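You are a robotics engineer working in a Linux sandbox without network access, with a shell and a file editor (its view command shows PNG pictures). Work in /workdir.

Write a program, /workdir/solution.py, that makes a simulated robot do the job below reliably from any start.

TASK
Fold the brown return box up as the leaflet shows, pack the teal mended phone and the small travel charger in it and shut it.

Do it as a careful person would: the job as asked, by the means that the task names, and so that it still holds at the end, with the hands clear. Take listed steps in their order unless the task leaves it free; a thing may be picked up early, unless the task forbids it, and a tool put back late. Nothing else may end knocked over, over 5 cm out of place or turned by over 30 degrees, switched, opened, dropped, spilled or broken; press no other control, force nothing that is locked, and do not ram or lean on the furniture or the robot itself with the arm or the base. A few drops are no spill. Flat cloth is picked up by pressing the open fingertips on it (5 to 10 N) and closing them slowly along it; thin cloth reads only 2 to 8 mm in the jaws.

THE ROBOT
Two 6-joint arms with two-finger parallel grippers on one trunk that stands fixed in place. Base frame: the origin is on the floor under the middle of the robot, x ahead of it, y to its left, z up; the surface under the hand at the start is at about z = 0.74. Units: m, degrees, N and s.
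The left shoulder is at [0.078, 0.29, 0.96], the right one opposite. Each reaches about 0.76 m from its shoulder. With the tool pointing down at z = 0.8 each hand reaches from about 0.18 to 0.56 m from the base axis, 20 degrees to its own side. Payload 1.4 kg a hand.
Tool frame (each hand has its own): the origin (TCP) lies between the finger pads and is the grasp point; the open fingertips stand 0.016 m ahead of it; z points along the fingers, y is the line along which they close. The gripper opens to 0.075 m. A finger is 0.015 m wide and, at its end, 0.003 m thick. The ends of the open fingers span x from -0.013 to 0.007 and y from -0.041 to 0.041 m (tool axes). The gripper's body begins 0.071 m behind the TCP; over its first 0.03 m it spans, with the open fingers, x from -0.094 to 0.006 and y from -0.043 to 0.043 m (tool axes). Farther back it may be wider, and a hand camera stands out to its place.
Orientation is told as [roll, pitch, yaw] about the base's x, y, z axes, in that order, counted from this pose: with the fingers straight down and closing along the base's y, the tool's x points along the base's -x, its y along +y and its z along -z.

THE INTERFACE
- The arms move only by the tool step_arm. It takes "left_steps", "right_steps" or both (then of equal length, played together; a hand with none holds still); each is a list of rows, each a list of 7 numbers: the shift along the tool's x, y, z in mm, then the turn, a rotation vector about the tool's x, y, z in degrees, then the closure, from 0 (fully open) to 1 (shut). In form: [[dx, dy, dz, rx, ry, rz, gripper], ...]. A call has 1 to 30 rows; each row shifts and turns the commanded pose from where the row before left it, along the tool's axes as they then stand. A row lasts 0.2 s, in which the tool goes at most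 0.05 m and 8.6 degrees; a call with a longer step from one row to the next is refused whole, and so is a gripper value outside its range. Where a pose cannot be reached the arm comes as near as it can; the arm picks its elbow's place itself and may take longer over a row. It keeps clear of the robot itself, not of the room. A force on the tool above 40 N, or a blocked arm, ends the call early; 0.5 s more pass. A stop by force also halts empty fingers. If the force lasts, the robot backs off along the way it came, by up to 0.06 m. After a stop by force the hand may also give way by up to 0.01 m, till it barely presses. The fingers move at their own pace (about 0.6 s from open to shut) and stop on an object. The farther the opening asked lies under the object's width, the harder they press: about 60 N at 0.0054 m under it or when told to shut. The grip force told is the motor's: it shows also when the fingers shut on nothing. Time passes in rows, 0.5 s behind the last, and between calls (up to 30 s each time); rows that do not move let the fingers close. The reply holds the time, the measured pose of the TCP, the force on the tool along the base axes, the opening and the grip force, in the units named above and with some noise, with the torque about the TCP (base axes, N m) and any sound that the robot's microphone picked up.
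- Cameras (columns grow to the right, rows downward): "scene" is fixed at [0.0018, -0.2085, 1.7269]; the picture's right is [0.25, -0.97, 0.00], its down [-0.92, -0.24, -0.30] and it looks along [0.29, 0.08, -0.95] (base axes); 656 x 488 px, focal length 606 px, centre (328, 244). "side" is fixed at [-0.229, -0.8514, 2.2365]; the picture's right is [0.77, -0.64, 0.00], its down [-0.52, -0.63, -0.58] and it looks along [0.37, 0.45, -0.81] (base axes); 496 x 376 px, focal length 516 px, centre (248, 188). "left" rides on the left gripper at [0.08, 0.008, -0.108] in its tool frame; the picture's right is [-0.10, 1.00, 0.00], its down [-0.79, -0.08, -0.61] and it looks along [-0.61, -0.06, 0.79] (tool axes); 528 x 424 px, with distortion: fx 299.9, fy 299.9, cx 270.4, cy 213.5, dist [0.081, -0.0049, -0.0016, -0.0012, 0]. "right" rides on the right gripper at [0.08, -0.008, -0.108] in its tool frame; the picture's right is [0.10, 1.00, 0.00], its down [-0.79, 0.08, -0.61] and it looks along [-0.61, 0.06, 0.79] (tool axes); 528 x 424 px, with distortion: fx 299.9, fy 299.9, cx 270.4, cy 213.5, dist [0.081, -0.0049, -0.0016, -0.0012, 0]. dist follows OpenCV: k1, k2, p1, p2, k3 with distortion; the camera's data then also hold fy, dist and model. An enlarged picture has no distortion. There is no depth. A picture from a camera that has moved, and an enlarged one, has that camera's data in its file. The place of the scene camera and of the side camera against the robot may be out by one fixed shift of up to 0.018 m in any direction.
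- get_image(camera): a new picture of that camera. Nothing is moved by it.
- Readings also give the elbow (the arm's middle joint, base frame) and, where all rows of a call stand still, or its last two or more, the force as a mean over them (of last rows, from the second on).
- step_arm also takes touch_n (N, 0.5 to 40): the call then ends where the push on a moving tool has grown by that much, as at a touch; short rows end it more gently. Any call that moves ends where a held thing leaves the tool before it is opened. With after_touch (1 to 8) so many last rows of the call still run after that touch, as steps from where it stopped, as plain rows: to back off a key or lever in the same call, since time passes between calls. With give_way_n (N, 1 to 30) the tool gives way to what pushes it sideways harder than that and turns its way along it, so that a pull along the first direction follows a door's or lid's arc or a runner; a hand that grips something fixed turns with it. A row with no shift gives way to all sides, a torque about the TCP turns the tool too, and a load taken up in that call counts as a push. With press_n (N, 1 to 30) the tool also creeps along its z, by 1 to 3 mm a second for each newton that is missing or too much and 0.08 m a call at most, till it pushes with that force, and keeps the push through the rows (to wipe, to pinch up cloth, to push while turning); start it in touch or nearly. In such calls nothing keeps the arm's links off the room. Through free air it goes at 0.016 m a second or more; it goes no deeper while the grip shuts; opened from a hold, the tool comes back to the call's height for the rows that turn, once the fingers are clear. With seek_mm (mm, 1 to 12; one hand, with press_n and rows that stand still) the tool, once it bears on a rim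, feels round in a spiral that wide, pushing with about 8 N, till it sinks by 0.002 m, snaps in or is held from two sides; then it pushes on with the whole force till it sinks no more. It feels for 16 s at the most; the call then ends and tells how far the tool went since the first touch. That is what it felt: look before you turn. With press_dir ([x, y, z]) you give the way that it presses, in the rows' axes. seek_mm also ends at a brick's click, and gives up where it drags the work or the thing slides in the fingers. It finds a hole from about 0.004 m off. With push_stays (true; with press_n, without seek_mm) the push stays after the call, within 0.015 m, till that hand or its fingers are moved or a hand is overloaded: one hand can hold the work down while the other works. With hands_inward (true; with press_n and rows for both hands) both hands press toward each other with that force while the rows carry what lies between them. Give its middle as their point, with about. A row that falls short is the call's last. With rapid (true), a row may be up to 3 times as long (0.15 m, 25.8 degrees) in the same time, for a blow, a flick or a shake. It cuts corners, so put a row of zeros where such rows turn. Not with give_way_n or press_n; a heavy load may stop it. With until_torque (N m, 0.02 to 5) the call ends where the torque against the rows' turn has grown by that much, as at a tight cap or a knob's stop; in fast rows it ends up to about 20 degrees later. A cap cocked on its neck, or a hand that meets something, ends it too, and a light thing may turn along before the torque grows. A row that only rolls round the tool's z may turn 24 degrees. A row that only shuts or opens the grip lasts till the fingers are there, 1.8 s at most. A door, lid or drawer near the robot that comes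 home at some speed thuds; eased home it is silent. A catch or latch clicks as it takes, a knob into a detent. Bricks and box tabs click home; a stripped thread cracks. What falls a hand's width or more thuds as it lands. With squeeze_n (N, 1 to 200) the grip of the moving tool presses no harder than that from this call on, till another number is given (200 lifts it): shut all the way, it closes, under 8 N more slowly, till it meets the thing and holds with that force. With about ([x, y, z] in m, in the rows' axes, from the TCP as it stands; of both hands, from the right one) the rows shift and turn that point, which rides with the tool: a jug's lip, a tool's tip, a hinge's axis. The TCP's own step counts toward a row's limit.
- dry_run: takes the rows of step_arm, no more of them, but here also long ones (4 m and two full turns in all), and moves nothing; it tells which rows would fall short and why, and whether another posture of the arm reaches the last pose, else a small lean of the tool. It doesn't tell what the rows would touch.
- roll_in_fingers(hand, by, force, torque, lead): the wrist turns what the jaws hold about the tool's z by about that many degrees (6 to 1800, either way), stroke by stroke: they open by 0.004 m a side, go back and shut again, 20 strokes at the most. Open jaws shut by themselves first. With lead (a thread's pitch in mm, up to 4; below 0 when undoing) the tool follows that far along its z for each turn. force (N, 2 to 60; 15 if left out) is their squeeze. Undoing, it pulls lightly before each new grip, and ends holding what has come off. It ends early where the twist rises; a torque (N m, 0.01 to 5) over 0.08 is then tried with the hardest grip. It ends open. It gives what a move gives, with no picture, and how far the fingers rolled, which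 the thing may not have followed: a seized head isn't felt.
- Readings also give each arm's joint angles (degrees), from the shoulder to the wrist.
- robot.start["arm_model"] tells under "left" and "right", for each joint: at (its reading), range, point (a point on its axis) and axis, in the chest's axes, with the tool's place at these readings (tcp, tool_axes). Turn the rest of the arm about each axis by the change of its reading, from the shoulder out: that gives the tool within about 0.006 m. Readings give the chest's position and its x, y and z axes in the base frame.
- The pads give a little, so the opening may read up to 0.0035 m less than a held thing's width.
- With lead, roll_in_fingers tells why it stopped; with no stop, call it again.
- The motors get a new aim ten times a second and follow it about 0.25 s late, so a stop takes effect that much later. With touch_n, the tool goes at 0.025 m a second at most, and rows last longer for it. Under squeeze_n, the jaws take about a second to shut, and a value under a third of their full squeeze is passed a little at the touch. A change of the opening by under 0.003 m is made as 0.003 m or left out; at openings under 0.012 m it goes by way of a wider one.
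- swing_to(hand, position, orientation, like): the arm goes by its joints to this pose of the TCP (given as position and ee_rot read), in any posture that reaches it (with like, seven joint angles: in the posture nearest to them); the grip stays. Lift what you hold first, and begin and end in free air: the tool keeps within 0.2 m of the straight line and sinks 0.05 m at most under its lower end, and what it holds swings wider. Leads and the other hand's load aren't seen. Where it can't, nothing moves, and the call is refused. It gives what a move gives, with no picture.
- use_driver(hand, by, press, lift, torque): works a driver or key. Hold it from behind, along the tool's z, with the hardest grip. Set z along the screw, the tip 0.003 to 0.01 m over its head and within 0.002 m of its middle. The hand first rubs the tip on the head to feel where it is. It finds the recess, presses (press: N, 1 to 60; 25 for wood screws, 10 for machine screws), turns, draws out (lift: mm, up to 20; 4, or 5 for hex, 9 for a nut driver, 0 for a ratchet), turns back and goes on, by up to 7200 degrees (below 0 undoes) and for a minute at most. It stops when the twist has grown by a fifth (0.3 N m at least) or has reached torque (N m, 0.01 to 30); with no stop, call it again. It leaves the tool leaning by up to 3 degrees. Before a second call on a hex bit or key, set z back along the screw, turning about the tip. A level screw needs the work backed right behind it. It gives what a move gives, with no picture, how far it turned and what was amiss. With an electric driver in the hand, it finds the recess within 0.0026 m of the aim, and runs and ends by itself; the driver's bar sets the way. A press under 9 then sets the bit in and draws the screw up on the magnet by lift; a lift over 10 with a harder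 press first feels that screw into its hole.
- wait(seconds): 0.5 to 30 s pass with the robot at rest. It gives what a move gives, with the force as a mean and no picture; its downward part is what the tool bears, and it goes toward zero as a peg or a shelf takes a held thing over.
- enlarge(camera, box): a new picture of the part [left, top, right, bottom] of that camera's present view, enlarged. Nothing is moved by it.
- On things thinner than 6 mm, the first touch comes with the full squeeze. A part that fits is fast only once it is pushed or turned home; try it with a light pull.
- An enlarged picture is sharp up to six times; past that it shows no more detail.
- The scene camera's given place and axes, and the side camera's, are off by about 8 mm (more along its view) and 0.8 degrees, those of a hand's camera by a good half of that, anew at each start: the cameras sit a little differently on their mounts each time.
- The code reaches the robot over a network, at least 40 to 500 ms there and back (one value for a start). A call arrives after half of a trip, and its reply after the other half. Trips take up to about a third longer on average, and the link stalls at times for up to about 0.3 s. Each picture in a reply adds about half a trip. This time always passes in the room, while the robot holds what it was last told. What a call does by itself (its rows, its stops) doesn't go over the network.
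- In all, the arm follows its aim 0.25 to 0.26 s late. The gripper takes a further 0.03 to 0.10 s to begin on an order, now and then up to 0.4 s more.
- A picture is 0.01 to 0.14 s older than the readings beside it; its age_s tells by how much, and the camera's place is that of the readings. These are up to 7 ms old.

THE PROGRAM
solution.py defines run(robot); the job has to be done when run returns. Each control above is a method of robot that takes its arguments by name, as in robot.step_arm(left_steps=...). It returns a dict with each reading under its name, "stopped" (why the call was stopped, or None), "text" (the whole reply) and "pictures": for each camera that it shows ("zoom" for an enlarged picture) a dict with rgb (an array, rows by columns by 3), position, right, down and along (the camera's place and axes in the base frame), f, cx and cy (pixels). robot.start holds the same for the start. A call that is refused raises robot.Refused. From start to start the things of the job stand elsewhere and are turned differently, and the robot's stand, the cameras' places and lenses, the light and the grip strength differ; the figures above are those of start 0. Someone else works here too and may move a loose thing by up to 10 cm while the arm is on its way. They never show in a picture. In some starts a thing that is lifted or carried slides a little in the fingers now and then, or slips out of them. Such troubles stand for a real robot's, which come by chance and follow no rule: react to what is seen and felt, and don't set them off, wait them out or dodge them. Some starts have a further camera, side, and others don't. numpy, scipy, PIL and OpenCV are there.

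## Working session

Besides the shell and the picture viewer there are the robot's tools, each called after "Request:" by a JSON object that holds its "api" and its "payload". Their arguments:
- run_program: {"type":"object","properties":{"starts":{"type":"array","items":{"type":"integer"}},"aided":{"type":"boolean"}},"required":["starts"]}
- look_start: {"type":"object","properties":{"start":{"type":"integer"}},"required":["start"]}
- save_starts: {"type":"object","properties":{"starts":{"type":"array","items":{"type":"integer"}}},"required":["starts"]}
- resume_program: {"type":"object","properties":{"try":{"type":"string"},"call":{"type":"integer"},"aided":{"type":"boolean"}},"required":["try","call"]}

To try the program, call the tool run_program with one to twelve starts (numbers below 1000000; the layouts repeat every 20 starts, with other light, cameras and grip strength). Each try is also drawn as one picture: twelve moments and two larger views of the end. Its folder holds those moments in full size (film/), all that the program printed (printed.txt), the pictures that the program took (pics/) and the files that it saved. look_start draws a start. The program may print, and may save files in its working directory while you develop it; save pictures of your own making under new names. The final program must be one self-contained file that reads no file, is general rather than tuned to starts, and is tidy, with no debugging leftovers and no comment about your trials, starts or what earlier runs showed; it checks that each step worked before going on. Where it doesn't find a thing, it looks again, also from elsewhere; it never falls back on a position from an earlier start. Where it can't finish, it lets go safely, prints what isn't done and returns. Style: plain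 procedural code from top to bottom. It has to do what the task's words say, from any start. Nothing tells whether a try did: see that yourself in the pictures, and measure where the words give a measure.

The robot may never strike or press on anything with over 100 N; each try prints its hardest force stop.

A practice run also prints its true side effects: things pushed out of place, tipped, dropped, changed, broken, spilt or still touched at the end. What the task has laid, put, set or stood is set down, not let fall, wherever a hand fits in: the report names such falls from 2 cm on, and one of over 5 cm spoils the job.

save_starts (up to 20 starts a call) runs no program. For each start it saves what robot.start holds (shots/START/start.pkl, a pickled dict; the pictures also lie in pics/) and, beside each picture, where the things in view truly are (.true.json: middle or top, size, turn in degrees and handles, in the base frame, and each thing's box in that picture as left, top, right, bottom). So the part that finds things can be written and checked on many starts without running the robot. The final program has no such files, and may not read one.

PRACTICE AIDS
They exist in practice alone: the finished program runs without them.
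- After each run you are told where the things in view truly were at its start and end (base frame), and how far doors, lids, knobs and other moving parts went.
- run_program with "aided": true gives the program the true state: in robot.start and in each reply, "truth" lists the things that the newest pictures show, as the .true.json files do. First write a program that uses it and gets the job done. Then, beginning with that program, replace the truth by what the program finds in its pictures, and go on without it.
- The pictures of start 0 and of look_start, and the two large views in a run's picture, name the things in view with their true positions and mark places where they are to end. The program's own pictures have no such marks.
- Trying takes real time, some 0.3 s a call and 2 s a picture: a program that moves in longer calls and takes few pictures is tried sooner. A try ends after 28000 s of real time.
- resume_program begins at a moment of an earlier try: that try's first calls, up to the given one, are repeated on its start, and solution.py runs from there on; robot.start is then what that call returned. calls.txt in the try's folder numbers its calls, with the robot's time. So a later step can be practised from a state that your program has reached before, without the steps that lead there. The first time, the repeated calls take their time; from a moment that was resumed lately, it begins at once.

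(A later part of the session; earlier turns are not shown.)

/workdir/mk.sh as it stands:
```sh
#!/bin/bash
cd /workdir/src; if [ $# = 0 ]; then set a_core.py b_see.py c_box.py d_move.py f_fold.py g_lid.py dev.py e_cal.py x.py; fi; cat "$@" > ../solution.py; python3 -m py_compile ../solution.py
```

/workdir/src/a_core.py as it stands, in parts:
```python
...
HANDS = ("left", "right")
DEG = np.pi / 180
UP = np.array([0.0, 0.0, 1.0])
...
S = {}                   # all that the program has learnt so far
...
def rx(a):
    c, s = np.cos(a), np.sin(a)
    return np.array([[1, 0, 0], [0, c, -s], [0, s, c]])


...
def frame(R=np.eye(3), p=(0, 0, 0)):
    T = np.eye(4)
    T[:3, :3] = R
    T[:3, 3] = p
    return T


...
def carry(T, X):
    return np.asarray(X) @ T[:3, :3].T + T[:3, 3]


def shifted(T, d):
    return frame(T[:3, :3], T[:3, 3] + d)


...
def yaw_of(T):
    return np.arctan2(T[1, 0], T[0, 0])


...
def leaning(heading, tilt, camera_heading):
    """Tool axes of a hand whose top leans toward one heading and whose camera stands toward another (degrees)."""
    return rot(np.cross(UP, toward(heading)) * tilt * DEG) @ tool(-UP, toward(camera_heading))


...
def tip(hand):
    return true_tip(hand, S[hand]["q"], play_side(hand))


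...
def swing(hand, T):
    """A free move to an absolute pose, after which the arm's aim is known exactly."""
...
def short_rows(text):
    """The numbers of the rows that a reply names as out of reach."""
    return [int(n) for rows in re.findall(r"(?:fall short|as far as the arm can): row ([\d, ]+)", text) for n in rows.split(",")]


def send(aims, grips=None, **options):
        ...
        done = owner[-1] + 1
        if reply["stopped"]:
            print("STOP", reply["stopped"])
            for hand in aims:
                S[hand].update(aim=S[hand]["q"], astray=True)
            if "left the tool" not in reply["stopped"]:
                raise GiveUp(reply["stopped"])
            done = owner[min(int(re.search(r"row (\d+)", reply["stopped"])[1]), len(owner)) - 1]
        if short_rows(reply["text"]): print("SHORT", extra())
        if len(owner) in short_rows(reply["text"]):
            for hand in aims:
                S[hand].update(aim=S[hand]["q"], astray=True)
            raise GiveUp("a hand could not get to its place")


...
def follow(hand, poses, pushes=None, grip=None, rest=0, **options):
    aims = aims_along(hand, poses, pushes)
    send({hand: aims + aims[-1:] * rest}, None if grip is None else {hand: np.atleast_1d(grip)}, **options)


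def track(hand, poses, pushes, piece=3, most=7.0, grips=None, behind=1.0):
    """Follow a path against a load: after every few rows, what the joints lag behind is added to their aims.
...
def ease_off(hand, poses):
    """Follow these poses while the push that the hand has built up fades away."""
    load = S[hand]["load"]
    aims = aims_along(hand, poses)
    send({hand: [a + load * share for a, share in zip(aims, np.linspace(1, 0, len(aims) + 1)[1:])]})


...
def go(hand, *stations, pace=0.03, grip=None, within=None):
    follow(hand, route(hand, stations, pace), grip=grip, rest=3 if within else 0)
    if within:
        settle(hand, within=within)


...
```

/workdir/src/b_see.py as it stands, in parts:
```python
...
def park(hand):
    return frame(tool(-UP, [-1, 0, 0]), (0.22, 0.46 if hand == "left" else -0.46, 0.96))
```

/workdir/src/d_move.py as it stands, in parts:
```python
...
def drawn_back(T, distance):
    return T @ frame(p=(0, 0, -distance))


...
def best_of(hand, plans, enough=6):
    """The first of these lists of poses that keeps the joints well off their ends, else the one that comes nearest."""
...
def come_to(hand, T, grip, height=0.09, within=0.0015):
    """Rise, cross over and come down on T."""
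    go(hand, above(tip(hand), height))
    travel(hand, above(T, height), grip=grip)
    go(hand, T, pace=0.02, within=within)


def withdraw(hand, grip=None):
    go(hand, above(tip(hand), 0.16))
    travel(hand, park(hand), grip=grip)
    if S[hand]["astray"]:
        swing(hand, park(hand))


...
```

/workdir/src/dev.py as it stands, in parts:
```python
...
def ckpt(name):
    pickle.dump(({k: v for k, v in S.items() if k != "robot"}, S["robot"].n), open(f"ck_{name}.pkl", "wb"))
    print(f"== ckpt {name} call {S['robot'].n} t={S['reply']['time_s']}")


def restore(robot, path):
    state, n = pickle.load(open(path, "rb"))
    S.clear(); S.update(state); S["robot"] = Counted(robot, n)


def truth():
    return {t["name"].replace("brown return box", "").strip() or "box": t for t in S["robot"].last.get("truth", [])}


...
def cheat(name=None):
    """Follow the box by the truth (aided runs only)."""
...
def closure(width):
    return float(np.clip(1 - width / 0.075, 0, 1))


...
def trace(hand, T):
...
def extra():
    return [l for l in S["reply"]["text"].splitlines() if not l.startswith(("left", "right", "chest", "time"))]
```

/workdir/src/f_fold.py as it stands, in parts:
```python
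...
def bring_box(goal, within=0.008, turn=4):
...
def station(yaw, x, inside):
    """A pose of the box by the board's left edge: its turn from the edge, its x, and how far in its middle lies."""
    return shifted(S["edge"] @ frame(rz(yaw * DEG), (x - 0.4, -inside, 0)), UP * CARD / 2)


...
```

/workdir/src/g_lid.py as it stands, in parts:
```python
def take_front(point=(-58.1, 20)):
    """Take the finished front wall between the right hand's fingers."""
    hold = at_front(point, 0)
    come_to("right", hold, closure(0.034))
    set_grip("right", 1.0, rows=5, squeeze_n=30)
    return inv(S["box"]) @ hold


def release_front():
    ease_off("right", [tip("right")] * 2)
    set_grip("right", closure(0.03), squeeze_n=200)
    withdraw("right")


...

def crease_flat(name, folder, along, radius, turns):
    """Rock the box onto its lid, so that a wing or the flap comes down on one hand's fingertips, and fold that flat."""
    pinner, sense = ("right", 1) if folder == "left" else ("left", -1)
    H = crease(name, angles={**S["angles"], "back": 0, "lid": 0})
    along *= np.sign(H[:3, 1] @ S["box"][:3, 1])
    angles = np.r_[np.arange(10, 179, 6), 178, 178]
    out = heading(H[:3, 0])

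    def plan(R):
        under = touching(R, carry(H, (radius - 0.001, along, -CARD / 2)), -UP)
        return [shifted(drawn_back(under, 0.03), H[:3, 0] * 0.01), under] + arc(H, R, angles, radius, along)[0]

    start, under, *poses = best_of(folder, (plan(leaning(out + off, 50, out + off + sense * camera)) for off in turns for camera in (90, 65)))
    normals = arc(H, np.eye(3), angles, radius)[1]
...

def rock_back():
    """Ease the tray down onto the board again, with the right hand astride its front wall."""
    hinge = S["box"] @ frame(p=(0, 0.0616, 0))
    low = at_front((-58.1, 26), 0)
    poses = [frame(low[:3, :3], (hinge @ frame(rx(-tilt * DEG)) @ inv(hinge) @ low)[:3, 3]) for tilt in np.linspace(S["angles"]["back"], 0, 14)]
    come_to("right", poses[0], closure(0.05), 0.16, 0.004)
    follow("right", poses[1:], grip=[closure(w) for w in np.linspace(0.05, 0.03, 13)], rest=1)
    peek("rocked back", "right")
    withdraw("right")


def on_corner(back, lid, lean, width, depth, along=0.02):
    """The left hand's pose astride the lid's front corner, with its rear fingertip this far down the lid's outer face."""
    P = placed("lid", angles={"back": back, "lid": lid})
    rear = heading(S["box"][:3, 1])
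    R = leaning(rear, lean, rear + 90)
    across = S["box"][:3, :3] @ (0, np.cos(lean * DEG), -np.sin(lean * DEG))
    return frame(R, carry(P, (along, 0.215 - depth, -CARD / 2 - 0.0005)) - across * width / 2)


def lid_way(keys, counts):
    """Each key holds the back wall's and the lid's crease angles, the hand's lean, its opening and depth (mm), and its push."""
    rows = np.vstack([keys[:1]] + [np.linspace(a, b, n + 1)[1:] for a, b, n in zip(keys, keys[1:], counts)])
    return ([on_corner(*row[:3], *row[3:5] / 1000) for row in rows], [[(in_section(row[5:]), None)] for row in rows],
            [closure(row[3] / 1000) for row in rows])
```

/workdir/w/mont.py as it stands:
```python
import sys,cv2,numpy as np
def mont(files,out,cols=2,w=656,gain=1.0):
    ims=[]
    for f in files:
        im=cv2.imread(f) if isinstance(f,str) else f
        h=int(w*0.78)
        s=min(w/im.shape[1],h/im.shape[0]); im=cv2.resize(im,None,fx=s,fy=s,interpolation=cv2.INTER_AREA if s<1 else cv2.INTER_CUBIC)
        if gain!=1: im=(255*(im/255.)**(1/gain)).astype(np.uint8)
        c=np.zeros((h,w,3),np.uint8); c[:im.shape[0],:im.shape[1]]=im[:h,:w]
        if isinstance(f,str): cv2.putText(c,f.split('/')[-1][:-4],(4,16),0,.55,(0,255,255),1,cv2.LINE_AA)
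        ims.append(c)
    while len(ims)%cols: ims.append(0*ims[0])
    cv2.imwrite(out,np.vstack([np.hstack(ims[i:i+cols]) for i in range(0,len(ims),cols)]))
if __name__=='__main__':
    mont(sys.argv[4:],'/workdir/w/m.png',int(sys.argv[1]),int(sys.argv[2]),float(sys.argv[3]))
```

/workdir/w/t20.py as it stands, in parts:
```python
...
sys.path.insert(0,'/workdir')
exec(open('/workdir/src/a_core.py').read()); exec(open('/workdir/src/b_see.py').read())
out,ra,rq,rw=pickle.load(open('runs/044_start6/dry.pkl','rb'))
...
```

Request:
{"api": "resume_program", "payload": {"try": "067_start6", "call": 687, "aided": true}}

```text
start 6: the program ran to its end; ended at 988 s after 22 calls; force stops 0; side effects: none; picture: runs/068_start6/film.png
truly, at the start (base frame, m): brown return box middle [0.405, 0.143, 0.747], turned -92.0 degrees; teal mended phone middle [0.484, -0.181, 0.754], turned -107.0 degrees; brown return box inside top [0.407, 0.143, 0.749], turned -92.0 degrees; small travel charger middle [0.29, -0.237, 0.757], turned 96.0 degrees; brown return box left front ear middle [0.327, 0.247, 0.747], turned to -0.0 degrees (shut 90.0, open 0.0); brown return box left side middle [0.409, 0.244, 0.747], turned to -0.0 degrees (shut 90.0, open 0.0); brown return box inner wall middle [0.278, 0.148, 0.747], turned to 0.0 degrees (shut 90.0, open 0.0); brown return box left back ear middle [0.489, 0.241, 0.747], turned to 0.0 degrees (shut 90.0, open 0.0); brown return box wall top middle [0.301, 0.147, 0.747], turned to 0.0 degrees (shut 90.0, open 0.0); brown return box front wall middle [0.324, 0.146, 0.747], turned to -0.0 degrees (shut 90.0, open 0.0)
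truly, at the end (base frame, m): brown return box middle [0.354, 0.054, 0.747], turned 2.0 degrees; teal mended phone middle [0.484, -0.181, 0.754], turned -107.0 degrees; brown return box inside top [0.354, 0.055, 0.749], turned 2.0 degrees; small travel charger middle [0.29, -0.237, 0.757], turned 96.0 degrees; brown return box left lid wing middle [0.277, 0.108, 0.831], turned to 94.9 degrees (shut 90.0, open 0.0); brown return box lid middle [0.352, 0.124, 0.833], turned to 54.0 degrees (shut 90.0, open 0.0); brown return box lid flap middle [0.353, 0.095, 0.882], turned to 95.0 degrees (shut 90.0, open 0.0); brown return box left back ear middle [0.293, 0.111, 0.767], turned to 88.3 degrees (shut 90.0, open 0.0); brown return box back wall middle [0.352, 0.127, 0.763], turned to 51.7 degrees (shut 90.0, open 0.0); brown return box right lid wing middle [0.428, 0.112, 0.831], turned to 95.5 degrees (shut 90.0, open 0.0); brown return box right back ear middle [0.412, 0.114, 0.767], turned to 88.8 degrees (shut 90.0, open 0.0)
truly, parts that move: brown return box left front ear turns from 90 (shut) to 0 (open) degrees: -0 at the start, -0 to -0 on the way, -0 at the end; brown return box left side turns from 90 (shut) to 0 (open) degrees: -0 at the start, -0 to 89.5 on the way, 89.5 at the end; brown return box inner wall turns from 90 (shut) to 0 (open) degrees: 0 at the start, 0 to 89.6 on the way, 89.4 at the end; brown return box left back ear turns from 90 (shut) to 0 (open) degrees: 0 at the start, 0 to 91.1 on the way, 88.3 at the end; brown return box wall top turns from 90 (shut) to 0 (open) degrees: 0 at the start, 0 to 91.1 on the way, 89.6 at the end; brown return box front wall turns from 90 (shut) to 0 (open) degrees: -0 at the start, -0 to 89.4 on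 the way, 89.2 at the end; brown return box right lid wing turns from 90 (shut) to 0 (open) degrees: 95.9 at the start, 95.5 to 95.9 on the way, 95.5 at the end; brown return box lid flap turns from 90 (shut) to 0 (open) degrees: 95.1 at the start, 95 to 106.3 on the way, 95 at the end
w27 [ 17.7 -34.2  40.9] [-2.3  3.6 -9.6] F [ 2.3 -2.5  0.9] top 90, flap 95, lid 93, Rwing 96, back 88, Lwing 95
w27 [ 17.8 -35.4  39.2] [-2.2  4.  -5.5] F [ 2.7 -0.6  0.6] top 90, flap 95, lid 93, Rwing 96, back 90, Lwing 95
w27 [ 17.7 -35.9  38. ] [-2.3  3.4 -6.7] F [ 2.3 -1.5  2.5] top 90, flap 95, lid 93, Rwing 96, back 90, Lwing 95
w27 [ 17.9 -35.9  38.5] [-2.1  3.4 -6.2] F [ 1.9 -1.6  3.5] top 90, flap 95, lid 93, Rwing 96, back 90, Lwing 95
[]
== ckpt pressed call 695 t=954.9
w27 [ 17.2 -35.6  39.8] [-0.7  0.3  1.3] F [ 0.9 -0.6 -1. ] top 90, flap 95, lid 92, Rwing 96, back 90, Lwing 95
w27 [ 16.9 -36.1  45.5] [-1.1 -0.2  7.1] F [ 0.3 -1.3 -0.5] top 90, flap 95, lid 88, Rwing 96, back 90, Lwing 95
w27 [ 16.8 -35.6  55.8] [-1.1  0.3 17.4] F [ 0.   0.5 -0.8] flap 95, top 90, lid 84, Rwing 96, Lwing 95, back 88
w27 [ 15.5 -35.9  84.9] [-2.4 -0.  46.4] F [ 0.6  0.4 -0.7] flap 95, lid 71, top 90, Rwing 96, Lwing 95, back 83
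shut box [0.354, 0.054, 0.747] 2.0 tilt 0 | Lwing 95, lid 54, flap 95, Lback ear 88, back 52, Rwing 96, Rback ear 89 
shut2 box [0.354, 0.054, 0.747] 2.0 tilt 0 | Lwing 95, lid 54, flap 95, Lback ear 88, back 52, Rwing 96, Rback ear 89
```

```bash
cd /workdir && python3 - <<'EOF'
p='/workdir/src/g_lid.py'; s=open(p).read()
s=s.replace("def crease_flat(name, folder, along, radius, turns):","def crease_flat(name, folder, along, radius, turns, peak=178):")
s=s.replace("angles = np.r_[np.arange(10, 179, 6), 178, 178]","angles = np.r_[np.linspace(10, peak, 28), peak, peak]")
open(p,'w').write(s)
EOF
cat > src/x.py <<'EOF'


def shut_test():
    S["aside"] = 30
    take_front()
    poses, pushes, grips = lid_way([(30, 3, 52, 46, 14, 0, 0), (42, 5, 52, 46, 14, 0, 0), (70, 8, 52, 40, 14, -1.3, 0.5), (86, 10, 50, 28, 18, -2, -1), (89, 18, 40, 28, 23, -1.5, -3.5)], (3, 7, 5, 4))
    come_to("left", drawn_back(poses[0], 0.03), closure(0.046), 0.16)
    track("left", poses, pushes, grips=grips, most=3)
    release_front()
    ckpt("upright")
    S["trace"] = "left"; S["watch"] = ["back wall", "lid"]
    poses, pushes, grips = lid_way([(89, 18, 40, 28, 23, -1.5, -3.5), (89, 45, 15, 28, 23, -0.5, -3.5), (86, 72, 8, 28, 26, 0.5, -3.5), (84, 84, 8, 28, 27, 1, -4)], (7, 8, 4))
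    track("left", poses, pushes, grips=grips, most=3)
    ckpt("entered")
    poses, pushes, grips = lid_way([(86, 85, 8, 28, 27, 0, -4), (90, 90, 16, 28, 27, -0.5, -5), (90, 90, 16, 28, 27, -1, -16)], (6, 6))
    track("left", poses[1:], pushes[1:], grips=grips[1:], most=3)
    T = tip("left")
    ease_off("left", [shifted(T, UP * z) for z in (0.001, 0.001, 0.002, 0.003)])
    for z in (0.008, 0.02, 0.05):
        go("left", shifted(T, UP * z), pace=0.005); trace("left", T)
    withdraw("left")
    cheat("shut")


def run(robot):
    restore(robot, "/workdir/runs/058_start6/ck_back.pkl")
    S["trace"] = None
    for h in HANDS: swing(h, park(h))
    crease_flat("flap", "left", 0.0, 0.023, (0, -12, -24), 158)
    cheat("flap")
    if truth()["box"]["tilt"] > 5: rock_back(); cheat("back")
    bring_box(station(86, 0.455, 0.13), 0.015, 6)
    ckpt("turned")
    crease_flat("left wing", "right", 0.008, 0.022, (0, 12, 24), 163)
    cheat("lwing")
    crease_flat("right wing", "left", 0.008, 0.022, (0, 12, -12), 163)
    cheat("rwing")
    bring_box(station(0, 0.355, 0.16), 0.015, 6)
    ckpt("home")
    shut_test()
EOF
./mk.sh
```

```text
(no output)
```

Request:
{"api": "resume_program", "payload": {"try": "058_start6", "call": 485, "aided": true}}

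```text
start 6: the program crashed; ended at 924 s after 164 calls; force stops 0; side effects: none; picture: runs/069_start6/film.png
truly, at the start (base frame, m): brown return box middle [0.405, 0.143, 0.747], turned -92.0 degrees; teal mended phone middle [0.484, -0.181, 0.754], turned -107.0 degrees; brown return box inside top [0.407, 0.143, 0.749], turned -92.0 degrees; small travel charger middle [0.29, -0.237, 0.757], turned 96.0 degrees; brown return box left front ear middle [0.327, 0.247, 0.747], turned to -0.0 degrees (shut 90.0, open 0.0); brown return box left side middle [0.409, 0.244, 0.747], turned to -0.0 degrees (shut 90.0, open 0.0); brown return box inner wall middle [0.278, 0.148, 0.747], turned to 0.0 degrees (shut 90.0, open 0.0); brown return box left back ear middle [0.489, 0.241, 0.747], turned to 0.0 degrees (shut 90.0, open 0.0); brown return box wall top middle [0.301, 0.147, 0.747], turned to 0.0 degrees (shut 90.0, open 0.0); brown return box front wall middle [0.324, 0.146, 0.747], turned to -0.0 degrees (shut 90.0, open 0.0)
truly, at the end (base frame, m): brown return box middle [0.352, 0.055, 0.747], turned 2.0 degrees; teal mended phone middle [0.484, -0.181, 0.754], turned -107.0 degrees; brown return box inside top [0.352, 0.057, 0.749], turned 2.0 degrees; small travel charger middle [0.29, -0.237, 0.757], turned 96.0 degrees; brown return box wall top middle [0.355, -0.004, 0.786], turned to 91.1 degrees (shut 90.0, open 0.0); brown return box inner wall middle [0.354, 0.0, 0.767], turned to 87.9 degrees (shut 90.0, open 0.0); brown return box front wall middle [0.355, -0.007, 0.767], turned to 89.2 degrees (shut 90.0, open 0.0); brown return box left front ear middle [0.297, -0.006, 0.767], turned to 89.5 degrees (shut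 90.0, open 0.0); brown return box left side middle [0.271, 0.052, 0.767], turned to 89.2 degrees (shut 90.0, open 0.0); brown return box left back ear middle [0.291, 0.111, 0.767], turned to 88.9 degrees (shut 90.0, open 0.0); brown return box right side middle [0.434, 0.058, 0.767], turned to 89.2 degrees (shut 90.0, open 0.0); brown return box back wall middle [0.349, 0.132, 0.759], turned to 37.0 degrees (shut 90.0, open 0.0); brown return box right back ear middle [0.41, 0.116, 0.767], turned to 88.1 degrees (shut 90.0, open 0.0); brown return box left lid wing middle [0.27, 0.18, 0.821], turned to 85.4 degrees (shut 90.0, open 0.0); brown return box lid middle [0.347, 0.19, 0.808], turned to 4.4 degrees (shut 90.0, open 0.0); brown return box right lid wing middle [0.438, 0.195, 0.81], turned to 0.7 degrees (shut 90.0, open 0.0)
truly, parts that move: brown return box left front ear turns from 90 (shut) to 0 (open) degrees: -0 at the start, -0 to 89.5 on the way, 89.5 at the end; brown return box left side turns from 90 (shut) to 0 (open) degrees: -0 at the start, -0 to 89.3 on the way, 89.2 at the end; brown return box inner wall turns from 90 (shut) to 0 (open) degrees: 0 at the start, 0 to 87.9 on the way, 87.9 at the end; brown return box left back ear turns from 90 (shut) to 0 (open) degrees: 0 at the start, 0 to 89.6 on the way, 88.9 at the end; brown return box wall top turns from 90 (shut) to 0 (open) degrees: 0 at the start, 0 to 91.1 on the way, 91.1 at the end; brown return box front wall turns from 90 (shut) to 0 (open) degrees: -0 at the start, -0 to 89.2 on the way, 89.2 at the end; brown return box lid flap turns from 90 (shut) to 0 (open) degrees: 1.4 at the start, 1.4 to 157.5 on the way, 81.1 at the end; brown return box left lid wing turns from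 90 (shut) to 0 (open) degrees: 1.3 at the start, 1.3 to 157.2 on the way, 85.4 at the end
ing 1, lid 5, Lback ear 89, back 39 
slide left 25 25 [81.8 -5.  22. ]
off [-2.4 -1.1  2.5]
slid box [0.447, 0.084, 0.747] 88.0 tilt 0 | flap 84, Rback ear 88, lid 5, Rside 89 
== ckpt turned call 551 t=768.7
rocked rtip [-101.1  166.9   -3.3] w 0.0 F [ 0.3 -0.6 -2.1] ltip [  5.1 159.6  -2.4] w 0.0 F [ 0.4  3.3 26.7] box [0.431, 0.086, 0.792] 88.0 tilt 43 | lid 4, Lwing 20, flap 84, back 38, Rwing 2, Rback ear 88, Lback ear 89, Lside 89, Rside 89, top 91, inner 88, front 89 
left wing peak rtip [-56.9 166.6   7.2] w 0.0 F [-0.7 -1.8  5.6] box [0.431, 0.087, 0.792] 88.0 tilt 43 | Lwing 157, lid 4, flap 84, back 38, Rwing 2, Lback ear 89, Rback ear 88, Lside 89, Rside 89, top 91, inner 88, front 89 
lwing box [0.434, 0.086, 0.786] 88.0 tilt 38 | Rwing 2, Rside 89, Rback ear 88, flap 84, lid 4 
SHORT []
rocked ltip [ 98.2 167.4  -0.3] w 0.0 F [-0.7  0.2 -1.2] rtip [ -9.9 157.7  -2.1] w 0.0 F [ 1.1 -3.8 17.2] box [0.435, 0.084, 0.792] 91.0 tilt 43 | lid 4, flap 84, Lwing 86, back 38, Lback ear 89, Rback ear 88, Rside 89, Lside 89, top 91, inner 88, front 89 
right wing peak ltip [ 61.7 169.5   1.9] w 0.0 F [-0.3  0.2  1.2] box [0.435, 0.085, 0.792] 91.0 tilt 43 | lid 4, flap 84, Lwing 85, back 38, Rback ear 88, Lback ear 89, Rside 89, Lside 89, top 91, inner 88, front 89 
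rwing box [0.452, 0.085, 0.747] 90.0 tilt 0 | flap 81, Rback ear 88, lid 4, Rside 89 
slide left 24 24 [81.8 -5.  22. ]
off [-1.7  1.   1. ]
slid box [0.352, 0.055, 0.747] 2.0 tilt 0 | flap 81, Lwing 85, lid 4, Lback ear 89, back 37, Rback ear 88 
== ckpt home call 646 t=916.7
Traceback (most recent call last):
  File "solution.py", line 1478, in run
    shut_test()
    ~~~~~~~~~^^
  File "solution.py", line 1443, in shut_test
    take_front()
    ~~~~~~~~~~^^
  File "solution.py", line 1192, in take_front
    come_to("right", hold, closure(0.034))
    ~~~~~~~^^^^^^^^^^^^^^^^^^^^^^^^^^^^^^^
  File "solution.py", line 820, in come_to
    go(hand, T, pace=0.02, within=within)
    ~~^^^^^^^^^^^^^^^^^^^^^^^^^^^^^^^^^^^
  File "solution.py", line 343, in go
    settle(hand, within=within)
    ~~~~~~^^^^^^^^^^^^^^^^^^^^^
  File "solution.py", line 330, in settle
    raise GiveUp(f"something is in the way of the {hand} hand")
<run_path>.GiveUp: something is in the way of the right hand
```

```bash
cd /workdir && python3 - <<'EOF'
p='/workdir/src/g_lid.py'; s=open(p).read()
old=s[s.index("def rock_back"):s.index("def on_corner")]
new='''def rock_back():
    """The box may stay on its lid: ease the tray down onto the board with a hand astride its front wall."""
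    hand = "right" if abs(yaw_of(S["box"])) < 45 * DEG else "left"
    hinge = S["box"] @ frame(p=(0, 0.0616, 0))
    ridge = [carry(hinge @ frame(rx(-tilt * DEG)), (0, -0.12, 0.04)) - UP * 0.014 for tilt in np.linspace(S["angles"]["back"], 0, 14)]
    leans = [S["box"][:3, :3] @ leaning(way, aside, way) for aside in (15, 0, 30) for way in (180, 0)]
    poses = best_of(hand, ([frame(R, point) for point in ridge] for R in leans))
    come_to(hand, poses[0], closure(0.05), 0.16, 0.004)
    follow(hand, poses[1:], grip=[closure(w) for w in np.linspace(0.05, 0.03, 13)], rest=1)
    withdraw(hand)


'''
s=s.replace(old,new); open(p,'w').write(s)
p='/workdir/src/a_core.py'; s=open(p).read()
s=s.replace('''        if short_rows(reply["text"]): print("SHORT", extra())
        if len(owner) in short_rows(reply["text"]):
            for hand in aims:
                S[hand].update(aim=S[hand]["q"], astray=True)
''','''        if short_rows(reply["text"]):
            print("SHORT", [l for l in reply["text"].splitlines() if "reach" in l])
            for hand in aims:
                S[hand].update(aim=S[hand]["q"], astray=True)
''')
open(p,'w').write(s)
p='/workdir/src/x.py'; s=open(p).read()
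s=s[:s.index("def run")]+'''def run(robot):
    restore(robot, "/workdir/runs/069_start6/ck_turned.pkl")
    crease_flat("left wing", "right", 0.008, 0.022, (0, 12, 24), 163)
    cheat("lwing")
    rock_back()
    cheat("lwing")
    crease_flat("right wing", "left", 0.008, 0.022, (0, 12, -12), 163)
    cheat("rwing")
    rock_back()
    cheat("rwing")
    bring_box(station(0, 0.355, 0.16), 0.015, 6)
    ckpt("home")
    shut_test()
'''
open(p,'w').write(s)
EOF
./mk.sh
```

```text
(no output)
```

Request:
{"api": "resume_program", "payload": {"try": "069_start6", "call": 551, "aided": true}}

```text
start 6: the program ran to its end; ended at 1013 s after 168 calls; force stops 0; side effects: none; picture: runs/070_start6/film.png
truly, at the start (base frame, m): brown return box middle [0.405, 0.143, 0.747], turned -92.0 degrees; teal mended phone middle [0.484, -0.181, 0.754], turned -107.0 degrees; brown return box inside top [0.407, 0.143, 0.749], turned -92.0 degrees; small travel charger middle [0.29, -0.237, 0.757], turned 96.0 degrees; brown return box left front ear middle [0.327, 0.247, 0.747], turned to -0.0 degrees (shut 90.0, open 0.0); brown return box left side middle [0.409, 0.244, 0.747], turned to -0.0 degrees (shut 90.0, open 0.0); brown return box inner wall middle [0.278, 0.148, 0.747], turned to 0.0 degrees (shut 90.0, open 0.0); brown return box left back ear middle [0.489, 0.241, 0.747], turned to 0.0 degrees (shut 90.0, open 0.0); brown return box wall top middle [0.301, 0.147, 0.747], turned to 0.0 degrees (shut 90.0, open 0.0); brown return box front wall middle [0.324, 0.146, 0.747], turned to -0.0 degrees (shut 90.0, open 0.0)
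truly, at the end (base frame, m): brown return box middle [0.353, 0.056, 0.747], turned 1.0 degrees; teal mended phone middle [0.484, -0.181, 0.754], turned -107.0 degrees; brown return box inside top [0.353, 0.057, 0.749], turned 1.0 degrees; small travel charger middle [0.29, -0.237, 0.757], turned 96.0 degrees; brown return box left lid wing middle [0.273, 0.121, 0.835], turned to 85.4 degrees (shut 90.0, open 0.0); brown return box lid middle [0.351, 0.136, 0.834], turned to 45.5 degrees (shut 90.0, open 0.0); brown return box lid flap middle [0.352, 0.115, 0.89], turned to 84.0 degrees (shut 90.0, open 0.0); brown return box left back ear middle [0.292, 0.113, 0.767], turned to 89.1 degrees (shut 90.0, open 0.0); brown return box back wall middle [0.351, 0.13, 0.763], turned to 50.4 degrees (shut 90.0, open 0.0); brown return box right lid wing middle [0.43, 0.123, 0.835], turned to 84.5 degrees (shut 90.0, open 0.0); brown return box right back ear middle [0.411, 0.115, 0.767], turned to 88.7 degrees (shut 90.0, open 0.0)
truly, parts that move: brown return box left front ear turns from 90 (shut) to 0 (open) degrees: -0 at the start, -0 to 89.5 on the way, 89.5 at the end; brown return box left side turns from 90 (shut) to 0 (open) degrees: -0 at the start, -0 to 89.3 on the way, 89.2 at the end; brown return box inner wall turns from 90 (shut) to 0 (open) degrees: 0 at the start, 0 to 89.7 on the way, 86.4 at the end; brown return box left back ear turns from 90 (shut) to 0 (open) degrees: 0 at the start, 0 to 90.1 on the way, 89.1 at the end; brown return box wall top turns from 90 (shut) to 0 (open) degrees: 0 at the start, 0 to 92.9 on the way, 92.6 at the end; brown return box front wall turns from 90 (shut) to 0 (open) degrees: -0 at the start, -0 to 89.4 on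 the way, 89.2 at the end; brown return box lid flap turns from 90 (shut) to 0 (open) degrees: 1.4 at the start, 1.4 to 157.5 on the way, 84 at the end; brown return box left lid wing turns from 90 (shut) to 0 (open) degrees: 1.3 at the start, 1.3 to 156.3 on the way, 85.4 at the end
0.0 F [0.8 0.3 1.3] rtip [-11.1 157.7  -5.8] w 0.0 F [-0.2 -4.4 27.6] box [0.441, 0.085, 0.792] 87.0 tilt 42 | lid 5, Rwing 16, flap 84, Lwing 85, back 37, Lback ear 89, Rback ear 88, Rside 89, Lside 89, top 91, inner 88, front 89 
right wing peak ltip [ 55.3 168.8   9.1] w 0.0 F [0.1 1.4 5. ] box [0.441, 0.086, 0.792] 87.0 tilt 42 | Rwing 156, lid 5, flap 84, Lwing 85, back 37, Rback ear 88, Lback ear 89, Rside 89, Lside 89, top 91, inner 88, front 89 
rwing box [0.458, 0.085, 0.747] 87.0 tilt 0 | Rwing 84, flap 84, lid 5, Rback ear 88, Rside 89 
rwing box [0.458, 0.085, 0.747] 87.0 tilt 0 | Rwing 84, flap 84, lid 5, Rback ear 88, Rside 89 
slide left 24 24 [81.8 -5.  22. ]
off [-1.2  1.1  1.9]
slid box [0.353, 0.057, 0.747] 2.0 tilt 0 | flap 84, Lwing 85, lid 5, Rwing 84, Lback ear 89, back 37, Rback ear 88 
== ckpt home call 663 t=950.0
== ckpt upright call 687 t=986.2
w28 [ 19.2  13.1 126.6] [-0.8 -0.9 -3.8] F [-2.1  1.1  2.4] flap 98, lid 23, Rwing 84, Lwing 85, back 91
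w27 [ 19.   -2.9 116.5] [-1.   0.4 -2.5] F [-0.9  1.   1.3] flap 98, lid 34, Rwing 84, Lwing 85, back 91
w27 [ 18.7 -15.6 104.8] [-1.3  0.8 -1.1] F [-2.8  0.9  1.8] flap 96, lid 44, Rwing 84, Lwing 85, back 91
w27 [ 19.  -23.   94.9] [-1.   1.   1.4] F [-1.5  1.   1.5] flap 94, lid 52, Rwing 86, Lwing 86, back 91
w27 [ 18.8 -30.5  81.2] [-1.2 -1.   0.9] F [-2.1  1.3  3. ] flap 91, lid 62, Rwing 86, Lwing 86, back 91
w27 [ 19.2 -34.1  66. ] [-0.8 -1.6 -2.3] F [ 0.  -1.5  3.2] flap 88, lid 75, Rwing 87, Lwing 87, back 87
w27 [ 19.4 -31.4  62. ] [-0.6  2.   1.3] F [0.1 0.2 5.2] flap 87, lid 80, Rwing 87, Lwing 87, back 85
== ckpt entered call 701 t=995.8
w27 [ 19.5 -32.7  63.4] [-0.5  5.1 12.8] F [ 2.2 -0.2  8.2] flap 86, lid 80, Rwing 87, Lwing 87, back 85
w27 [ 19.2 -32.8  63.7] [-0.8  6.5 19.1] F [ 1.4  3.5 16.8] flap 86, lid 80, Rwing 87, Lwing 87, back 85
w27 [ 19.5 -32.7  62.6] [-0.5  6.6 18. ] F [ 0.1  6.  22.7] flap 86, lid 80, Rwing 87, Lwing 87, back 85
w27 [ 19.8 -32.   61.8] [-0.2  7.4 17.2] F [-0.6  7.  29.2] flap 86, lid 80, Rwing 87, Lwing 87, back 85
w27 [ 20.2 -31.3  68.6] [0.4 0.7 6.8] F [-0.3  0.3 -0.6] flap 84, lid 78, Rwing 87, Lwing 87, back 85
w27 [ 18.2 -28.9  78.9] [-1.6  3.1 17.1] F [-0.3  0.7 -1.3] flap 84, lid 71, Rwing 86, Lwing 86, back 85
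w27 [ 18.6 -28.7 108.5] [-1.2  3.3 46.7] F [ 0.1  0.3 -0.8] flap 84, lid 63, Rwing 86, Lwing 86, back 77
shut box [0.353, 0.056, 0.747] 1.0 tilt 0 | Lwing 85, lid 46, flap 84, Lback ear 89, back 50, Rwing 84, Rback ear 89
```

```bash
cd /workdir && cat > src/x.py <<'EOF'


def shut_test():
    S["aside"] = 30
    take_front()
    poses, pushes, grips = lid_way([(30, 3, 52, 70, 52, 0, 0), (42, 5, 52, 70, 55, 0, 0), (70, 8, 52, 70, 55, -1.5, 0.7), (88, 10, 52, 70, 55, -2.5, 0),
                                    (89, 16, 52, 68, 55, -2.5, -1), (89, 18, 51, 55, 55, -2, -3)], (3, 7, 5, 2, 3))
    come_to("left", drawn_back(poses[0], 0.06), closure(0.07), 0.16)
    go("left", poses[0], pace=0.015)
    S["trace"] = "left"; S["watch"] = ["back wall", "lid"]
    track("left", poses[1:], pushes[1:], grips=grips[1:], most=3)
    release_front()
    ckpt("upright")
    poses, pushes, grips = lid_way([(89, 18, 51, 55, 55, -2, -3), (89, 45, 24, 55, 55, -1, -4), (87, 71, 0, 54, 55, 0, -4.5), (86, 83, 0, 52, 55, 0, -4.5)], (7, 8, 6))
    track("left", poses[1:], pushes[1:], grips=grips[1:], most=3)
    ckpt("entered")
    poses, pushes, grips = lid_way([(86, 83, 0, 52, 55, 0, -4.5), (88, 87, 4, 60, 55, 0, -8), (90, 90, 10, 62, 55, -1, -12), (90, 90, 10, 62, 55, -1, -20)], (3, 3, 3))
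    track("left", poses[1:], pushes[1:], grips=grips[1:], most=3)
    ckpt("pressed")
    T = tip("left")
    ease_off("left", [shifted(T, UP * z) for z in (0.001, 0.001, 0.002, 0.003)])
    for z in (0.008, 0.02, 0.05):
        go("left", shifted(T, UP * z), pace=0.005); trace("left", T)
    withdraw("left")
    cheat("shut")


def run(robot):
    restore(robot, "/workdir/runs/070_start6/ck_home.pkl")
    shut_test()
EOF
./mk.sh
```

```text
(no output)
```

Request:
{"api": "resume_program", "payload": {"try": "070_start6", "call": 663, "aided": true}}

```text
start 6: the program ran to its end; ended at 1015 s after 62 calls; force stops 0; side effects: none; picture: runs/071_start6/film.png
truly, at the start (base frame, m): brown return box middle [0.405, 0.143, 0.747], turned -92.0 degrees; teal mended phone middle [0.484, -0.181, 0.754], turned -107.0 degrees; brown return box inside top [0.407, 0.143, 0.749], turned -92.0 degrees; small travel charger middle [0.29, -0.237, 0.757], turned 96.0 degrees; brown return box left front ear middle [0.327, 0.247, 0.747], turned to -0.0 degrees (shut 90.0, open 0.0); brown return box left side middle [0.409, 0.244, 0.747], turned to -0.0 degrees (shut 90.0, open 0.0); brown return box inner wall middle [0.278, 0.148, 0.747], turned to 0.0 degrees (shut 90.0, open 0.0); brown return box left back ear middle [0.489, 0.241, 0.747], turned to 0.0 degrees (shut 90.0, open 0.0); brown return box wall top middle [0.301, 0.147, 0.747], turned to 0.0 degrees (shut 90.0, open 0.0); brown return box front wall middle [0.324, 0.146, 0.747], turned to -0.0 degrees (shut 90.0, open 0.0)
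truly, at the end (base frame, m): brown return box middle [0.348, -0.046, 0.747], turned -2.0 degrees; teal mended phone middle [0.484, -0.181, 0.754], turned -107.0 degrees; brown return box inside top [0.348, -0.044, 0.749], turned -2.0 degrees; small travel charger middle [0.29, -0.237, 0.757], turned 96.0 degrees; brown return box wall top middle [0.346, -0.104, 0.787], turned to 89.6 degrees (shut 90.0, open 0.0); brown return box front wall middle [0.345, -0.108, 0.767], turned to 89.2 degrees (shut 90.0, open 0.0); brown return box inner wall middle [0.346, -0.101, 0.767], turned to 89.4 degrees (shut 90.0, open 0.0); brown return box lid flap middle [0.352, 0.05, 0.89], turned to 84.2 degrees (shut 90.0, open 0.0); brown return box left lid wing middle [0.274, 0.044, 0.835], turned to 85.4 degrees (shut 90.0, open 0.0)
truly, parts that move: brown return box left front ear turns from 90 (shut) to 0 (open) degrees: -0 at the start, -0 to -0 on the way, -0 at the end; brown return box left side turns from 90 (shut) to 0 (open) degrees: -0 at the start, -0 to 89.3 on the way, 89.2 at the end; brown return box inner wall turns from 90 (shut) to 0 (open) degrees: 0 at the start, 0 to 89.6 on the way, 89.4 at the end; brown return box left back ear turns from 90 (shut) to 0 (open) degrees: 0 at the start, 0 to 90.2 on the way, 89.1 at the end; brown return box wall top turns from 90 (shut) to 0 (open) degrees: 0 at the start, 0 to 91.1 on the way, 89.6 at the end; brown return box front wall turns from 90 (shut) to 0 (open) degrees: -0 at the start, -0 to 89.4 on the way, 89.2 at the end; brown return box right lid wing turns from 90 (shut) to 0 (open) degrees: 0.1 at the start, 0.1 to 156.5 on the way, 84.4 at the end; brown return box lid flap turns from 90 (shut)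 to 0 (open) degrees: 83.9 at the start, 83.8 to 123.2 on the way, 84.2 at the end
w70 [ 18.1 111.9  93.1] [-1.9  1.  -2.8] F [ 2.7  1.5 -0.6] flap 84, lid 5, Rwing 84, Lwing 85, back 41
w70 [ 18.5  93.7 110.8] [-1.5 -0.3  1. ] F [ 1.9  1.4 -1.4] flap 84, lid 7, Rwing 84, Lwing 85, back 55
w70 [ 19.1  73.1 120.4] [-0.9 -1.4  0.8] F [ 1.8 -0.1 -1. ] flap 84, lid 8, Rwing 84, Lwing 85, back 67
w70 [ 18.9  53.  126.9] [-1.1 -1.7  2.1] F [ 1.   1.1 -0.8] flap 84, lid 10, Rwing 84, Lwing 85, back 77
w70 [ 19.8  33.5 127. ] [-0.2 -1.5  1.4] F [ 1.4  1.8 -0.2] flap 84, lid 11, Rwing 84, Lwing 85, back 88
w64 [ 20.4  29.7 118. ] [ 0.4  1.4 -3.6] F [-0.7  0.7  2.7] flap 93, lid 12, Rwing 84, Lwing 85, back 90
w55 [ 20.4  30.3 114.8] [ 0.4  0.9 -2.9] F [-0.1  1.1  2.2] flap 109, lid 14, Rwing 84, Lwing 85, back 91
== ckpt upright call 695 t=988.0
w55 [ 17.7  13.6 106. ] [-2.3 -0.7 -3.5] F [-2.4  0.8  2.6] flap 118, lid 18, Rwing 84, Lwing 85, back 91
w55 [18.7  3.1 95.9] [-1.3  2.1 -2.6] F [-2.3  1.1  2.3] lid 20, flap 123, Rwing 84, back 91, Lwing 85
w55 [18.6 -1.8 85.1] [-1.4  5.9 -1.9] F [-2.1  2.4  3.7] lid 19, flap 122, Rwing 84, back 91, Lwing 85
w54 [ 20.3 -16.2  70.4] [ 0.3 -2.4 -5. ] F [-2.3  2.9  2.3] lid 9, Rwing 84, flap 90, back 58, Lwing 85
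w54 [ 18.9 -17.3  62.1] [-1.1  0.5 -0.8] F [-2.7  1.6  1.5] lid 11, Rwing 84, back 61, flap 108, Lwing 85
w54 [ 19.4 -13.   60. ] [-0.6  6.   2.5] F [0.4 1.8 5.1] lid 12, Rwing 84, back 60, flap 110, Lwing 85
w52 [ 19.6 -12.6  59. ] [-0.4  7.1  7. ] F [0.  3.2 8. ] lid 15, Rwing 84, back 58, flap 109, Lwing 85
== ckpt entered call 709 t=998.4
w61 [20.8  6.3 45.5] [ 0.8 32.4 -2.5] F [1.1 3.2 6.6] lid 19, Rwing 84, back 44, flap 120, Lwing 85
w61 [ 19.3 -15.4  37.6] [-0.7 13.1 -8.6] F [1.6 2.  4.2] lid 71, back 38, Rwing 84, flap 97, Lwing 85
w61 [ 19.1 -20.6  34.2] [ -0.9   7.8 -12. ] F [ 2.5  3.4 12.5] lid 76, back 38, Rwing 84, flap 96, Lwing 85
== ckpt pressed call 715 t=1003.2
w61 [ 19.6 -16.8  42.5] [0.6 3.8 8.3] F [1.  0.9 0.1] lid 60, Rwing 84, back 38, flap 98, Lwing 85
w61 [ 19.  -20.5  53.3] [-0.1  0.1 19.1] F [ 0.6  0.8 -0.3] lid 42, Rwing 84, back 38, flap 99, Lwing 85
w61 [ 16.9 -18.8  81.4] [-2.2  1.8 47.1] F [-0.6  0.  -1.7] lid 36, flap 84, Rwing 84, back 39, Lwing 85
shut box [0.348, -0.046, 0.747] -2.0 tilt 0 | top 90, front 89, inner 89, flap 84, Lwing 85
```

```bash
cd /workdir && cat > src/x.py <<'EOF'


def run(robot):
    restore(robot, "/workdir/runs/070_start6/ck_upright.pkl")
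    S["trace"] = "left"; S["watch"] = ["back wall", "lid"]
    poses, pushes, grips = lid_way([(89, 18, 40, 28, 23, -1.5, -3.5), (89, 45, 6, 29, 23, -0.5, -3.5), (87, 70, -17, 26, 23, 1, -3.5), (85, 84, -24, 23, 23, 1.5, -3.5)], (7, 8, 6))
    track("left", poses[1:], pushes[1:], grips=grips[1:], most=3)
    ckpt("entered")
    poses, pushes, grips = lid_way([(85, 84, -24, 23, 23, 1.5, -3.5), (87, 87, -8, 28, 23, 0, -5), (90, 90, 10, 30, 23, -1, -8), (90, 90, 10, 30, 23, -1, -16)], (3, 3, 3))
    track("left", poses[1:], pushes[1:], grips=grips[1:], most=3)
    ckpt("pressed")
    T = tip("left")
    ease_off("left", [shifted(T, UP * z) for z in (0.001, 0.001, 0.002, 0.003)])
    for z in (0.008, 0.02, 0.05):
        go("left", shifted(T, UP * z), pace=0.005); trace("left", T)
    withdraw("left")
    cheat("shut")
EOF
./mk.sh
```

```text
(no output)
```

Request:
{"api": "resume_program", "payload": {"try": "070_start6", "call": 687, "aided": true}}

```text
start 6: the program ran to its end; ended at 1013 s after 30 calls; force stops 0; side effects: none; picture: runs/072_start6/film.png
truly, at the start (base frame, m): brown return box middle [0.405, 0.143, 0.747], turned -92.0 degrees; teal mended phone middle [0.484, -0.181, 0.754], turned -107.0 degrees; brown return box inside top [0.407, 0.143, 0.749], turned -92.0 degrees; small travel charger middle [0.29, -0.237, 0.757], turned 96.0 degrees; brown return box left front ear middle [0.327, 0.247, 0.747], turned to -0.0 degrees (shut 90.0, open 0.0); brown return box left side middle [0.409, 0.244, 0.747], turned to -0.0 degrees (shut 90.0, open 0.0); brown return box inner wall middle [0.278, 0.148, 0.747], turned to 0.0 degrees (shut 90.0, open 0.0); brown return box left back ear middle [0.489, 0.241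, 0.747], turned to 0.0 degrees (shut 90.0, open 0.0); brown return box wall top middle [0.301, 0.147, 0.747], turned to 0.0 degrees (shut 90.0, open 0.0); brown return box front wall middle [0.324, 0.146, 0.747], turned to -0.0 degrees (shut 90.0, open 0.0)
truly, at the end (base frame, m): brown return box middle [0.345, 0.066, 0.747], turned 2.0 degrees; teal mended phone middle [0.484, -0.181, 0.754], turned -107.0 degrees; brown return box inside top [0.345, 0.068, 0.749], turned 2.0 degrees; small travel charger middle [0.29, -0.237, 0.757], turned 96.0 degrees; brown return box back wall middle [0.343, 0.129, 0.767], turned to 86.8 degrees (shut 90.0, open 0.0); brown return box right back ear middle [0.402, 0.127, 0.767], turned to 89.2 degrees (shut 90.0, open 0.0); brown return box left lid wing middle [0.267, 0.068, 0.772], turned to 87.1 degrees (shut 90.0, open 0.0)
truly, parts that move: brown return box left front ear turns from 90 (shut) to 0 (open) degrees: -0 at the start, -0 to -0 on the way, -0 at the end; brown return box left side turns from 90 (shut) to 0 (open) degrees: -0 at the start, -0 to 89.6 on the way, 89.6 at the end; brown return box inner wall turns from 90 (shut) to 0 (open) degrees: 0 at the start, 0 to 89.7 on the way, 89.4 at the end; brown return box left back ear turns from 90 (shut) to 0 (open) degrees: 0 at the start, 0 to 91 on the way, 89.2 at the end; brown return box wall top turns from 90 (shut) to 0 (open) degrees: 0 at the start, 0 to 91 on the way, 89.5 at the end; brown return box front wall turns from 90 (shut) to 0 (open) degrees: -0 at the start, -0 to 89.3 on the way, 89.2 at the end; brown return box lid flap turns from 90 (shut) to 0 (open) degrees: 83.8 at the start, 83.8 to 108.7 on the way, 85.4 at the end; brown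 return box left lid wing turns from 90 (shut) to 0 (open) degrees: 85.4 at the start, 85.4 to 87.2 on the way, 87.1 at the end
w27 [ 19.5   4.4 122.1] [-0.5 -3.  -4.1] F [-1.9  0.9  2. ] flap 96, lid 29, Rwing 84, Lwing 85, back 91
w27 [ 19.2 -10.9 109.5] [-0.8 -1.5 -3.3] F [-1.8  2.1  0.4] flap 98, lid 39, Rwing 84, Lwing 85, back 91
w27 [ 18.8 -20.2  99.5] [-1.2 -0.1 -0. ] F [-1.5  1.4  1.3] flap 98, lid 47, Rwing 84, Lwing 85, back 91
w27 [ 19.1 -26.9  87. ] [-0.9  0.4  0.5] F [-2.9  1.6  0.9] flap 98, lid 56, Rwing 86, Lwing 86, back 91
w24 [ 19.1 -29.9  71.8] [-0.9  2.3 -0.8] F [-3.2  2.7  0.6] flap 109, lid 67, Rwing 86, Lwing 86, back 90
w25 [ 19.  -35.2  57.9] [-1.  -1.1 -5.2] F [-4.7  2.7  1.4] flap 106, lid 75, Rwing 87, Lwing 87, back 91
w24 [ 38.  -42.9  44.3] [18.  -7.9 -9.1] F [-3.2  2.4  2.5] flap 95, lid 83, Rwing 87, Lwing 87, back 91
== ckpt entered call 701 t=996.8
w27 [ 16.6 -25.4  40.5] [-3.4 15.6 -7.9] F [ 1.8 -0.6  2.9] flap 90, lid 89, Rwing 87, back 88, Lwing 87
w30 [ 15.4 -29.4  35.4] [-4.6 15.3 -8. ] F [1.4 0.  3.8] flap 86, lid 94, Rwing 87, back 89, Lwing 87
w30 [ 15.4 -30.   35.5] [-4.6 14.6 -7.9] F [1.4 1.9 9.6] flap 86, lid 94, Rwing 87, back 89, Lwing 87
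== ckpt pressed call 707 t=1001.3
w30 [ 14.1 -28.4  40. ] [-1.3  1.6  4.5] F [-0.3  0.6 -0.4] flap 85, lid 94, Rwing 87, back 87, Lwing 87
w30 [ 14.1 -28.6  51.8] [-1.3  1.4 16.3] F [-0.5 -0.5 -2. ] flap 85, lid 94, Rwing 87, back 87, Lwing 87
w30 [ 14.7 -29.8  82.4] [-0.7  0.2 46.8] F [-0.6  0.  -0.5] lid 94, flap 85, Rwing 87, back 87, Lwing 87
shut box [0.345, 0.066, 0.747] 2.0 tilt 0 | Lback ear 89, back 87, Rback ear 89, Lwing 87
```

```bash
cd /workdir && ls runs/072_start6/*.png; python3 w/mont.py 3 530 1.3 runs/072_start6/p_shut.png runs/072_start6/p_69[5-9]_tr.png runs/072_start6/p_70*_tr.png
```

```text
runs/072_start6/film.png
runs/072_start6/p_689_tr.png
runs/072_start6/p_691_tr.png
runs/072_start6/p_693_tr.png
runs/072_start6/p_695_tr.png
runs/072_start6/p_697_tr.png
runs/072_start6/p_699_tr.png
runs/072_start6/p_701_tr.png
runs/072_start6/p_703_tr.png
runs/072_start6/p_705_tr.png
runs/072_start6/p_707_tr.png
runs/072_start6/p_710_tr.png
runs/072_start6/p_712_tr.png
runs/072_start6/p_714_tr.png
runs/072_start6/p_shut.png
```

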